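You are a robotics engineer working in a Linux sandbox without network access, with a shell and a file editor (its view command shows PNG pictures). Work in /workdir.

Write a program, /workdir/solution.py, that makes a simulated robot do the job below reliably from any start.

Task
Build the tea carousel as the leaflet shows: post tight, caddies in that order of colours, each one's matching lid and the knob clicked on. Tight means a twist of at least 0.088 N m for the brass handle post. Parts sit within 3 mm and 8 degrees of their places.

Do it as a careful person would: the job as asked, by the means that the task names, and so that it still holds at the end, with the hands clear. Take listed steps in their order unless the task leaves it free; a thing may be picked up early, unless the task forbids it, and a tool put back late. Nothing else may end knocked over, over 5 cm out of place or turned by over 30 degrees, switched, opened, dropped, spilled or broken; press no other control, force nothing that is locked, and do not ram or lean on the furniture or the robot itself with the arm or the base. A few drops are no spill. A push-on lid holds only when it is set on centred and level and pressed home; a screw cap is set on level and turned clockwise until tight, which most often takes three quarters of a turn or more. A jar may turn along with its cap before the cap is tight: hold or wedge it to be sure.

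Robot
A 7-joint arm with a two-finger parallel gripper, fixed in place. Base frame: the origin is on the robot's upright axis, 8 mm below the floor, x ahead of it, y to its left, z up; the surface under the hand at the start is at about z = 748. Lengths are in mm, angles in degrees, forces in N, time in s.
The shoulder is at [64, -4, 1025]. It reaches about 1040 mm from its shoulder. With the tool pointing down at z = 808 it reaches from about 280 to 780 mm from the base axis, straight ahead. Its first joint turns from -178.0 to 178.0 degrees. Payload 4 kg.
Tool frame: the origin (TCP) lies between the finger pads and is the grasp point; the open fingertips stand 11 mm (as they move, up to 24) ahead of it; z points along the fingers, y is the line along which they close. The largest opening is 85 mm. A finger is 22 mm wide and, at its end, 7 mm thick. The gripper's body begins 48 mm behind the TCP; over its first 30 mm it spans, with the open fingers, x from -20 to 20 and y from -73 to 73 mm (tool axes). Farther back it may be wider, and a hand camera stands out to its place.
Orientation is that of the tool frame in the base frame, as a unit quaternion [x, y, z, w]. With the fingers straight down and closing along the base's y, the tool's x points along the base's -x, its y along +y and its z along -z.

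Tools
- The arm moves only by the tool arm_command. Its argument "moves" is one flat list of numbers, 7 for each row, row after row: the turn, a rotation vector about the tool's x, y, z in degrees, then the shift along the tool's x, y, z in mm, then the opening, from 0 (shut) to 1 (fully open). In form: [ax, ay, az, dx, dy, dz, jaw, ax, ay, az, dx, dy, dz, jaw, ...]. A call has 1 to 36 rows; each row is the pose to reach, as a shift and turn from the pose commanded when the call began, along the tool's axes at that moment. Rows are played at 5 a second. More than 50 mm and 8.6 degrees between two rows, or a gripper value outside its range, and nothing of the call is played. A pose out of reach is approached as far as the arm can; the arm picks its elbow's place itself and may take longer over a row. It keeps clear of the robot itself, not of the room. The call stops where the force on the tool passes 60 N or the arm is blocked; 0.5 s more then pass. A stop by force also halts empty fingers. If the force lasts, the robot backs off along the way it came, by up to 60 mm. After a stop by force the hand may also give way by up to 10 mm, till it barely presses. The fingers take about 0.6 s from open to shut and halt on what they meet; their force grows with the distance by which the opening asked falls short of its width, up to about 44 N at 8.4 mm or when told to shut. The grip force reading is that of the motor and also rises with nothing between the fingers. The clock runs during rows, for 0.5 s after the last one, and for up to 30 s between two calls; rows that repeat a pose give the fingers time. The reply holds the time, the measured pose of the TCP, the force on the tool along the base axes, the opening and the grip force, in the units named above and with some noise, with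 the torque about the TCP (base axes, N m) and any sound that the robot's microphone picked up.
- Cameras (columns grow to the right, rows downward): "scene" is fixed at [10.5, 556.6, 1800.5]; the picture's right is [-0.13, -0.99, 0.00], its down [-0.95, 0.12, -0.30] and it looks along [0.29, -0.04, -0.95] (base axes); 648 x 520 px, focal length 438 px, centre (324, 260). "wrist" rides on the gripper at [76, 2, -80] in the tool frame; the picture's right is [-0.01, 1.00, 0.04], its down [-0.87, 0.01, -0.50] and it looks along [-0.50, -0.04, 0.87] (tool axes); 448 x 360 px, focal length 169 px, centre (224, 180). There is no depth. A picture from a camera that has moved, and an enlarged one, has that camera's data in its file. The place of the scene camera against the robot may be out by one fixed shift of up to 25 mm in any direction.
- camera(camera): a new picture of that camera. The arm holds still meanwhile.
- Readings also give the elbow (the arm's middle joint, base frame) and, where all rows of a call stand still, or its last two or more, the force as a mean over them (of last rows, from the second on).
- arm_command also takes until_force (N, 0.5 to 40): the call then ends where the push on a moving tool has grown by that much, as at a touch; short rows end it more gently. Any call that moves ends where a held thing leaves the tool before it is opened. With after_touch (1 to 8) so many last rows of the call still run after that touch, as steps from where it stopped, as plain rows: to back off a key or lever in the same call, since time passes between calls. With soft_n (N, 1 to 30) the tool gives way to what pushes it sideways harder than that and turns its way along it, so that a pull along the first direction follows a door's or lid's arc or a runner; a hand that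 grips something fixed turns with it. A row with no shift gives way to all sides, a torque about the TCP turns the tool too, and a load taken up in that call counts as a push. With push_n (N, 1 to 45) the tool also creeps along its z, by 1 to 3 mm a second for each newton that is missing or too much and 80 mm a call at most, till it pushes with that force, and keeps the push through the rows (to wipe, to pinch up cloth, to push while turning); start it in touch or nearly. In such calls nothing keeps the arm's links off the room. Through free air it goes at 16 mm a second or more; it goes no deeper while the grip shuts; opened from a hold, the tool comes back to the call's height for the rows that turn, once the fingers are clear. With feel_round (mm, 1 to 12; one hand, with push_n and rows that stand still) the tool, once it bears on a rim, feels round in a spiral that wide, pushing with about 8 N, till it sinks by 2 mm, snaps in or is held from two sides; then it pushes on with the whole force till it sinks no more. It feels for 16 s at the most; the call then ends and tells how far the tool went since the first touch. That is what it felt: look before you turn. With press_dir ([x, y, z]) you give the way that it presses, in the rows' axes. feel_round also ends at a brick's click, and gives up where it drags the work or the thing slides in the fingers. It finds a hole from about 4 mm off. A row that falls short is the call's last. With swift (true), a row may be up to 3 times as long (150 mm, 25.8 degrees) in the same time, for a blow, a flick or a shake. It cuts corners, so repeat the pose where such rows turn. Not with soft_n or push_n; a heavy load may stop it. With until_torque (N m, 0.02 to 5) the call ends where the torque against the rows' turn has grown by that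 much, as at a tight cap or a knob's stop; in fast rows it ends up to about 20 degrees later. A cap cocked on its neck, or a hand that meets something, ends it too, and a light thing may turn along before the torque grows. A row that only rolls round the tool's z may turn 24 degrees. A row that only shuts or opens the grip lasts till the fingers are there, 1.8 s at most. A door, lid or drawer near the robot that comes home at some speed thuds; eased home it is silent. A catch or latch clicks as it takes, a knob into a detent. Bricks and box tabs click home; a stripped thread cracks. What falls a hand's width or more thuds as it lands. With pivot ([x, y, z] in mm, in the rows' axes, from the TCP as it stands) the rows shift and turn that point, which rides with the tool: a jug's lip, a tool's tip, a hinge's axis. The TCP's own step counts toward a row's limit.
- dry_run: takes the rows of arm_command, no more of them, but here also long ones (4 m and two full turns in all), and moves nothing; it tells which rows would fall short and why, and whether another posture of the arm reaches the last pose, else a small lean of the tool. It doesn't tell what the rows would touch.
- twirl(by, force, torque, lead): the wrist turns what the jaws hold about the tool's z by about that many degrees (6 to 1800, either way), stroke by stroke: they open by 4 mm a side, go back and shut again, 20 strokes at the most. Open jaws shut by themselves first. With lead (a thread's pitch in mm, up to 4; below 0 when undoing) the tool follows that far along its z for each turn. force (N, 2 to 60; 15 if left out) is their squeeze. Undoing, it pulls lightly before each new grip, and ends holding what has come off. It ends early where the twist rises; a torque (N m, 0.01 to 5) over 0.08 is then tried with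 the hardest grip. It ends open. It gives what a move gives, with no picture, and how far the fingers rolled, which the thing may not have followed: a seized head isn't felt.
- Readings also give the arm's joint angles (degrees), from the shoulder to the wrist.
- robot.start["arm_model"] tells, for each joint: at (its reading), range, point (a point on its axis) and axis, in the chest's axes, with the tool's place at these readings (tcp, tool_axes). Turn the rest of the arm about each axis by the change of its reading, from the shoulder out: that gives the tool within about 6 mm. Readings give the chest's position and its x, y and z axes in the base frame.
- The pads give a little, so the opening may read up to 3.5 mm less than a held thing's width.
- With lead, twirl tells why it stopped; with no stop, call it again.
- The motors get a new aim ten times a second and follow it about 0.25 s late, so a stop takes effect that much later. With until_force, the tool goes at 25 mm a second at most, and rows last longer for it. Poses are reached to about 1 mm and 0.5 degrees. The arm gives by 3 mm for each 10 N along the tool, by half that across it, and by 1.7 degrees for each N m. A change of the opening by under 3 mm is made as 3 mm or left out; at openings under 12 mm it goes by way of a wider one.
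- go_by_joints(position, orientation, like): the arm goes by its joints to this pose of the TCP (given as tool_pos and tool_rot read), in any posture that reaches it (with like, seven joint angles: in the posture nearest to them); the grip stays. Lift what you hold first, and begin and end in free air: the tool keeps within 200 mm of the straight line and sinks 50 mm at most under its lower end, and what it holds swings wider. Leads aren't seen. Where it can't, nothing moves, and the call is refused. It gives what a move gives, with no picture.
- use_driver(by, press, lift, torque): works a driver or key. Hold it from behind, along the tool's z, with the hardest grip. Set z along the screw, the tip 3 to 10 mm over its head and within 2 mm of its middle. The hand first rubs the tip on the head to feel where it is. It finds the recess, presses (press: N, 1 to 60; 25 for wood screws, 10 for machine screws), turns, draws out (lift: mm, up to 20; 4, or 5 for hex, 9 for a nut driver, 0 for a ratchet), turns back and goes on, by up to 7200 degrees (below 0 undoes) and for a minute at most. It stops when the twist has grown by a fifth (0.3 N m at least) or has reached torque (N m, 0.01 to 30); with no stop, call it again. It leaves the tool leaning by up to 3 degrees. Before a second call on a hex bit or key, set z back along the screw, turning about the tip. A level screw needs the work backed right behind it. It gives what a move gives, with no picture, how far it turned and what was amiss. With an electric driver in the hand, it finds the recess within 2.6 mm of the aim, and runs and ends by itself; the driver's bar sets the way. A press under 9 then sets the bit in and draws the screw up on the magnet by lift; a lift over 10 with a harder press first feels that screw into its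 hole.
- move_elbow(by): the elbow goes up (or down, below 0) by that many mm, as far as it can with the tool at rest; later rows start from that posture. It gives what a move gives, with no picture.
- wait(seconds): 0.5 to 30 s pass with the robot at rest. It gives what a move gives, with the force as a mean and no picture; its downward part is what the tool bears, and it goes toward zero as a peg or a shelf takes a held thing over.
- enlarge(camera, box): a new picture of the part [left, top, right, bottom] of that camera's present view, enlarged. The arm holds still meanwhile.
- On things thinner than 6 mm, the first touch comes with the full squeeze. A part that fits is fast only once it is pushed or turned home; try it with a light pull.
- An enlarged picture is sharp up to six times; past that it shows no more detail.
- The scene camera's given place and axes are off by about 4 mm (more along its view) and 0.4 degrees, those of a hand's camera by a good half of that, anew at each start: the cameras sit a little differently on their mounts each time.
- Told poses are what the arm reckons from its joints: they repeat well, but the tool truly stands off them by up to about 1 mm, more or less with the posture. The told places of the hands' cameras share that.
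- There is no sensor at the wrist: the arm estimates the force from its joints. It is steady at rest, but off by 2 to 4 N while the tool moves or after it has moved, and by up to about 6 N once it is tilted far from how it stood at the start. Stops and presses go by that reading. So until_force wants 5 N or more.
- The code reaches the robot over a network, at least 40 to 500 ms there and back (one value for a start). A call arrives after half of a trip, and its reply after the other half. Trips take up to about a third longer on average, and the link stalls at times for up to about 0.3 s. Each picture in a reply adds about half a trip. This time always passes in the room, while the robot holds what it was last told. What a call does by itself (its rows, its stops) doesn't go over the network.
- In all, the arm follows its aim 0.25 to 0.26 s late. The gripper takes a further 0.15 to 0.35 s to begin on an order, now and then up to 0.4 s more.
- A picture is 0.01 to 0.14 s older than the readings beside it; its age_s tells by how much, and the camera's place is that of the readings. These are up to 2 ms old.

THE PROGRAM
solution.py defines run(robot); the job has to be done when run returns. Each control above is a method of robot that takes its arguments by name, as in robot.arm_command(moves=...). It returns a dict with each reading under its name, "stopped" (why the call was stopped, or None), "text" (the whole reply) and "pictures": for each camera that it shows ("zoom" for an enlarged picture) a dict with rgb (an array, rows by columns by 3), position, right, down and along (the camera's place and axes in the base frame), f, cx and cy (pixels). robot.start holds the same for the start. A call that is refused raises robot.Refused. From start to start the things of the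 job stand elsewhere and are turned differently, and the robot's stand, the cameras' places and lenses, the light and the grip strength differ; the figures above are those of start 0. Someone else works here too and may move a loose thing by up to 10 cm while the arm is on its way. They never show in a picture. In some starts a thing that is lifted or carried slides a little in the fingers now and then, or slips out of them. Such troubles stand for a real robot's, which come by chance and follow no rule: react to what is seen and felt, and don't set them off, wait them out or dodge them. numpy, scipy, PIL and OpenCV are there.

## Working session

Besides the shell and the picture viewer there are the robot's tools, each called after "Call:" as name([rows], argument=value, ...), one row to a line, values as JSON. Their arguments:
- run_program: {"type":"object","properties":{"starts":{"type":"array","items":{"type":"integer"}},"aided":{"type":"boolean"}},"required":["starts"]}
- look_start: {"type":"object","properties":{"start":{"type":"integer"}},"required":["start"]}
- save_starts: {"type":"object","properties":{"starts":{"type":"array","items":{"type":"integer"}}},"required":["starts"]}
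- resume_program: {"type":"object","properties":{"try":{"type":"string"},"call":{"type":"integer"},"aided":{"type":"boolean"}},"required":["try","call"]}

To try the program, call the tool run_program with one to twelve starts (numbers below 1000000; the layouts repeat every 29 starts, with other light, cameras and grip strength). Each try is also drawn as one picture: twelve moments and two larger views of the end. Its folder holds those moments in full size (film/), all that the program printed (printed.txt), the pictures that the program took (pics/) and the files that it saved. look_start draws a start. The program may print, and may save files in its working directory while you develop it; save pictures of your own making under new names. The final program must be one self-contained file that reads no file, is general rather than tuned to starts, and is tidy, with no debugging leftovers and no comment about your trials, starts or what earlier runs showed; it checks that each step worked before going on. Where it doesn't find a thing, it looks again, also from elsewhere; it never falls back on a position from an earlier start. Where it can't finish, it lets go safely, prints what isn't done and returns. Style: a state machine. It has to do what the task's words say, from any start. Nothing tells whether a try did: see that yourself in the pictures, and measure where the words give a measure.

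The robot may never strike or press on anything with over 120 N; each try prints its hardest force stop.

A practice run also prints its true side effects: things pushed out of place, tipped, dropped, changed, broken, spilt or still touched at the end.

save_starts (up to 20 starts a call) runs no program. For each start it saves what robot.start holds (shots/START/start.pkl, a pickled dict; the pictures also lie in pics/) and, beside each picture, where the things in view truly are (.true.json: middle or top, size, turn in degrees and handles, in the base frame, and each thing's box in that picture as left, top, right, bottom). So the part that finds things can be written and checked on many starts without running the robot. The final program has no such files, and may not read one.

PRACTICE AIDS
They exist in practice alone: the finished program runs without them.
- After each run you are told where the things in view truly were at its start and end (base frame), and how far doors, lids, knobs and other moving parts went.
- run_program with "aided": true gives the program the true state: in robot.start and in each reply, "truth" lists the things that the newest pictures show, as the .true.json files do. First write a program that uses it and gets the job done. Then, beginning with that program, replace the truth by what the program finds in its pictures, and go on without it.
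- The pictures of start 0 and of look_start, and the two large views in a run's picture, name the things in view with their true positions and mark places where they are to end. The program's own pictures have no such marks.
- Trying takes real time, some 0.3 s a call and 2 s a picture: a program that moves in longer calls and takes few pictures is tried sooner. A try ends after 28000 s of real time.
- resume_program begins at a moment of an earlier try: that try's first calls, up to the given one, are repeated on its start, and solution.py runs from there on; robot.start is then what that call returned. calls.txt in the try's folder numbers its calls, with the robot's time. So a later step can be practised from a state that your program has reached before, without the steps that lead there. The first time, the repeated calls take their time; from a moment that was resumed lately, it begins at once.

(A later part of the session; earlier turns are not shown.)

View /workdir/runs/067_start2039/film.png

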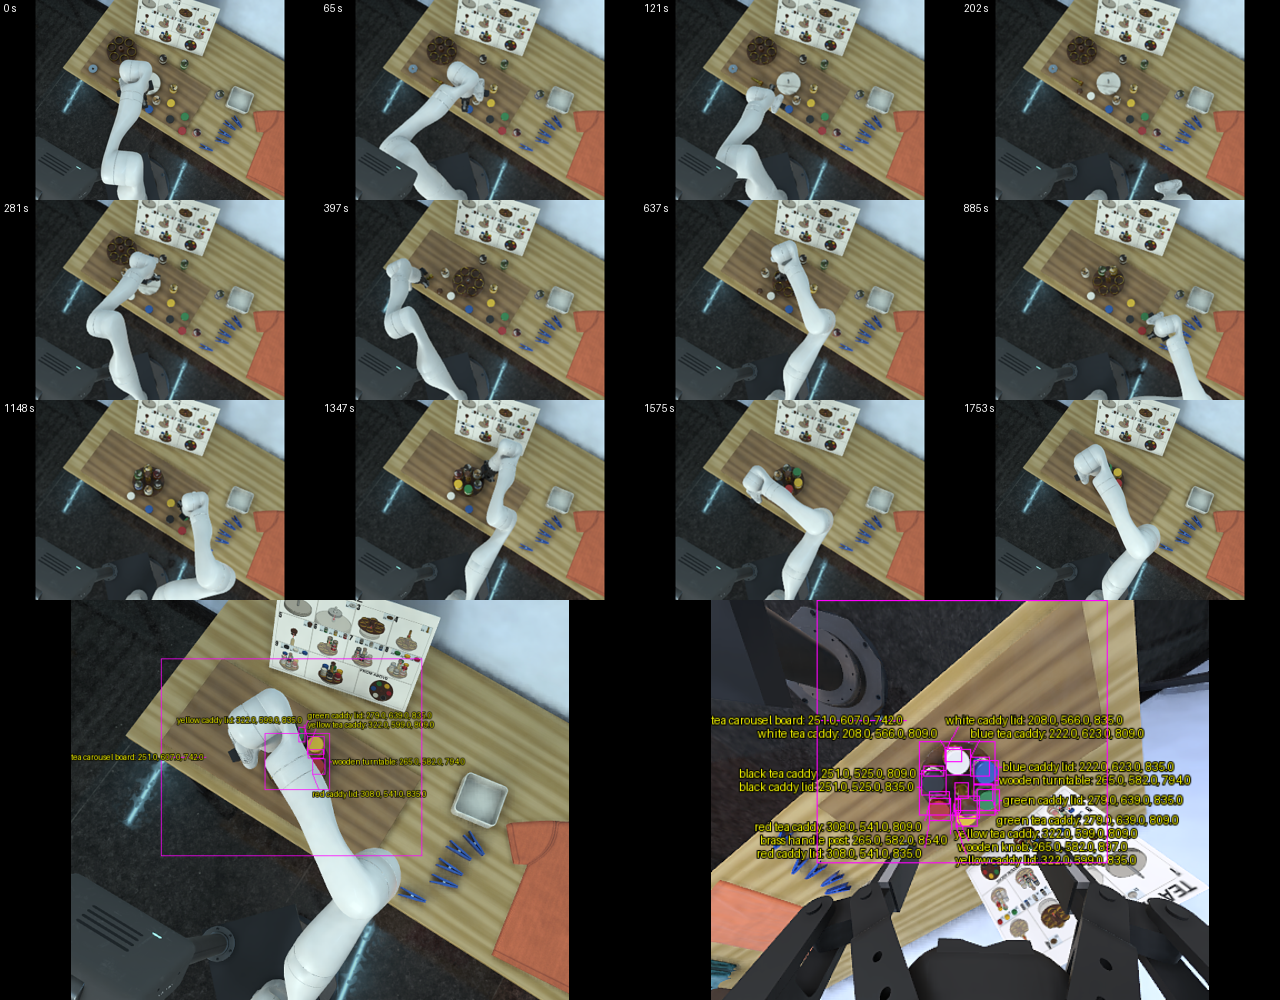

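```bash
cd /workdir && grep -n -i "click" solution.py | cut -c1-200; sed -n 2160,2200p solution.py; sed -n 2395,2561p solution.py
```

```text
150:        self.clicked = False
173:        self.clicked |= "snap" in sounds or "click" in sounds
397:                 skin=(0, 1, 3, 5, 7), faint=(4,)),  # a caddy with its lid clicked on
1659:        self.arm.clicked = False
1712:        """Presses the part's top with the shut fingers, harder and harder, till it clicks."""
1718:        idle, arm.clicked = arm.force[2], False
1721:        while not arm.clicked and arm.force[2] - idle < HARDEST_PRESS and arm.pose.p[2] > tool.p[2] - 10 and aim < 60:
2139:    PRESS = auto()      # press a lid or the knob till it clicks
2411:        self.arm.clicked = False
2495:            if not self.arm.clicked:
2498:        if not self.arm.clicked:
2499:            self.redo(self.name, "did not click on")
    def __init__(self, robot):
        self.robot = robot
        self.arm = Arm(robot)
        self.eye = HandCamera(self.arm)
        self.bench = Bench()
        self.planner = Planner(self.arm, self.eye, self.bench)
        self.hand = Hand(self.arm, self.planner, self.bench)
        self.lookout = Lookout(self.hand, self.eye)
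        self.carousel = None
        self.site = None      # where the foot is to stand
        self.name = "foot"    # the part in work
        self.goals = []       # where it may be put aside; none if it is to be mounted
        self.done = ["foot"]
        self.tries = Counter()
        self.failed_grips = defaultdict(list)
        self.searches = Counter()  # how often each part that is missing has been searched for

    def run(self):
        state = State.UNWIND
        while state is not State.END:
            try:
                state = getattr(self, state.name.lower())()
            except Exception as setback:  # whatever went wrong, the hand has to let go safely
                print(f"Setback in {state.name} ({self.name}): {setback}")
                self.tries[self.name] += 1
                if state is State.RETIRE:
                    state = State.REPORT
                else:
                    state = State.RECOVER if self.tries[self.name] < MOST_TRIES else State.RETIRE

    def count(self, what, most):
        self.tries[self.name, what] += 1
        if self.tries[self.name, what] > most:
            raise Setback(f"no headway with {what}")

    def unwind(self):
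        arm = self.arm
        arm.roll_by(arm.roll - 90)
        if abs(arm.angles[2]) > 50:
            arm.move(arm.within_reach(arm.pose.at_height(self.bench.level + 320)))
            arm.regain_posture()
            self.lookout.register(self.bench.parts.pop(self.name))

    def mount(self):
        hand, joint, seat = self.hand, JOINTS[kind_of(self.name)], self.carousel.seat(self.name)
        self.count("mounting", 2 * MOST_TRIES)
        _, way = self.planner.landing(hand.held, hand.grip, [seat], MOUNTING_LEAN + 8)
        if way is None:
            raise Setback(f"the {self.name} has shifted in the fingers")
        hand.travel(way[1].raised(joint.entry * seat.size + 18))
        carried = hand.held
        view = self.lookout.find_held(also=[seat])
        if not is_near(hand.held, carried):
            return State.MOUNT
        if self.name != "turntable":
            base = self.lookout.refit(self.carousel.base(self.name), view, (1.2, 1.2, 0.6), 0.3, 1.5)
            seat = self.carousel.seat(self.name, base)
        self.arm.clicked = False
        hand.slide_on(seat, joint)
        return State.RELEASE

    def release(self):
        part, slipped = self.hand.held, not self.hand.has_hold
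        self.hand.let_go()
        if slipped:
            self.bench.add(part.at(Pose(self.carousel.seat(self.name).pose.p, part.pose.R)))
        self.carousel.mounted.append(self.name)
        return State.CHECK

    def is_seated(self, name):
        """Whether a picture from where the hand is shows the part in its place."""
        seat = self.carousel.seat(name)
        try:
            part = self.lookout.glance(seat, 1.2, 1.5, 1)
        except Setback:
            return False
        proud = JOINTS[seat.kind].proud
        off = part.pose.p - seat.pose.p - UP * proud
        return length(flat(off)) < 3 and abs(off[2]) < 3 + proud and part.tilt < 5

    def verify(self, name):
        """Whether the part sits in its place, as seen from here or else from one of two other sides."""
        sights = []
        while not self.is_seated(name):
            if len(sights) == 2:
                return False
            self.hand.travel(self.planner.viewpoint(self.carousel.seat(name), sights) or self.arm.pose, FULL_OPENING)
            sights.append(self.eye.place(self.arm.pose).R[:, 2])
        return True

    def redo(self, name, why):
        """Counts a mounted part as loose again."""
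        self.name = name
        self.carousel.mounted.remove(name)
        self.done = [other for other in self.done if other in self.carousel.mounted]
        raise Setback(f"the {name} {why}")

    def check_rings(self):
        """Sees that the caddies that have been set still stand in their rings."""
        for colour, uppermost in {rider.colour: rider for rider in self.carousel.riders()}.items():
            if uppermost.name in self.done and not self.verify(uppermost.name):
                name = self.carousel.unite(colour) if uppermost.kind == "lid" else uppermost.name
                self.redo(name, "has left its ring")

    def check(self):
        self.lookout.follow(self.carousel)
        if not self.verify(self.name):
            self.redo(self.name, "does not sit in its place")
        if self.name == "post":
            return State.SCREW
        return State.PRESS if JOINTS[kind_of(self.name)].proud else self.tick_off()

    def tick_off(self):
        self.done.append(self.name)
        return State.CHOOSE

    def screw(self):
        """Turns the post till the foot and the turntable go along with it, and then tightens it."""
        for _ in range(9):
            self.hand.screw_stroke(self.bench.parts["post"])
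            if self.turntable_went_along():
                break
        twist = self.hand.tighten(self.bench.parts["post"])
        self.hand.draw_off(self.bench.parts["post"].top[2])
        if twist < 1.5 * TIGHT:
            raise Setback(f"the post took a twist of only {twist:.2f} N m")
        print(f"The post took a twist of {twist:.2f} N m.")
        self.lookout.follow(self.carousel)
        return self.tick_off()

    def turntable_went_along(self):
        before = self.carousel.anchor
        view, around = self.eye.picture(before.hull(), 5), self.bench.around(before)
        after = max((try_fit(before.at(before.pose.turned(UP * angle, before.pose.p)), view, around, 1.0, 0.2, 5)
                     for angle in (0, -15, -30, -45)), key=evidence)
        turned = wrap(azimuth(after.pose.R[:, 0]) - azimuth(before.pose.R[:, 0]))
        self.carousel.spin(turned)
        return abs(wrap(6 * turned)) / 6 > 5

    def press(self):
        for _ in range(2):
            if not self.arm.clicked:
                self.hand.press_home(self.bench.parts[self.name])
                self.lookout.follow(self.carousel)
        if not self.arm.clicked:
            self.redo(self.name, "did not click on")
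        return self.tick_off()

    def free_hand(self):
        """Puts down what the hand holds, as it lies in the fingers, and brings the hand up."""
        hand = self.hand
        if hand.has_hold and length(flat(hand.held.middle - hand.origin.middle)) < 12:
            hand.feel_down(self.arm.pose.raised(hand.origin.lowest - hand.held.lowest - 4))
            hand.let_go()
        elif hand.has_hold:
            self.arm.move(self.arm.within_reach(self.arm.pose.raised(20)), shift=10)
            self.put_down(self.waiting_places(hand.held, [UP, *lying_axes(hand.held), -UP]))
        else:
            if hand.load:
                self.bench.add(hand.held.resting(hand.held.axis, flat(hand.held.middle) + UP * self.bench.level))
            hand.load = None
            hand.draw_off(max(self.arm.pose.p[2], self.bench.level + 70))

    def slipped_over_seat(self):
        """Whether the part in work has left the fingers right over its place, so that it may have sunk into it."""
        hand = self.hand
        return (hand.load and not hand.has_hold and not self.goals
                and length(flat(hand.held.pose.p - self.carousel.seat(self.name).pose.p)) < 7)

    def recover(self):
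        self.arm.stay(4)
        if self.slipped_over_seat():
            return State.RELEASE
        self.free_hand()
        if self.carousel is None:
            return State.READ if self.bench.parts else State.MEASURE
        self.look_again()
        if "foot" in self.bench.parts:
            self.lookout.follow(self.carousel)
            self.check_rings()
        return State.SEARCH

    def review(self):
        self.name = "carousel"
        self.lookout.follow(self.carousel)
        self.check_rings()
        return State.RETIRE

    def retire(self):
        arm, hand = self.arm, self.hand
        arm.stay(4)
        try:
            self.free_hand()
        except (Setback, self.robot.Refused):
            arm.move(arm.pose.at_height(self.bench.level), shift=4, until_force=TOUCH)
            hand.draw_off(arm.pose.p[2] + 40)
        arm.move(arm.within_reach(arm.pose.at_height(max(arm.pose.p[2], self.bench.level + 300))))
        return State.REPORT

    def report(self):
        steps = self.bench.kit if self.carousel else ["the whole carousel"]
        undone = [name for name in steps if name not in self.done]
        print("Not done: " + ", ".join(undone) if undone else "The carousel is built.")
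        return State.END


def run(robot):
    Job(robot).run()
```

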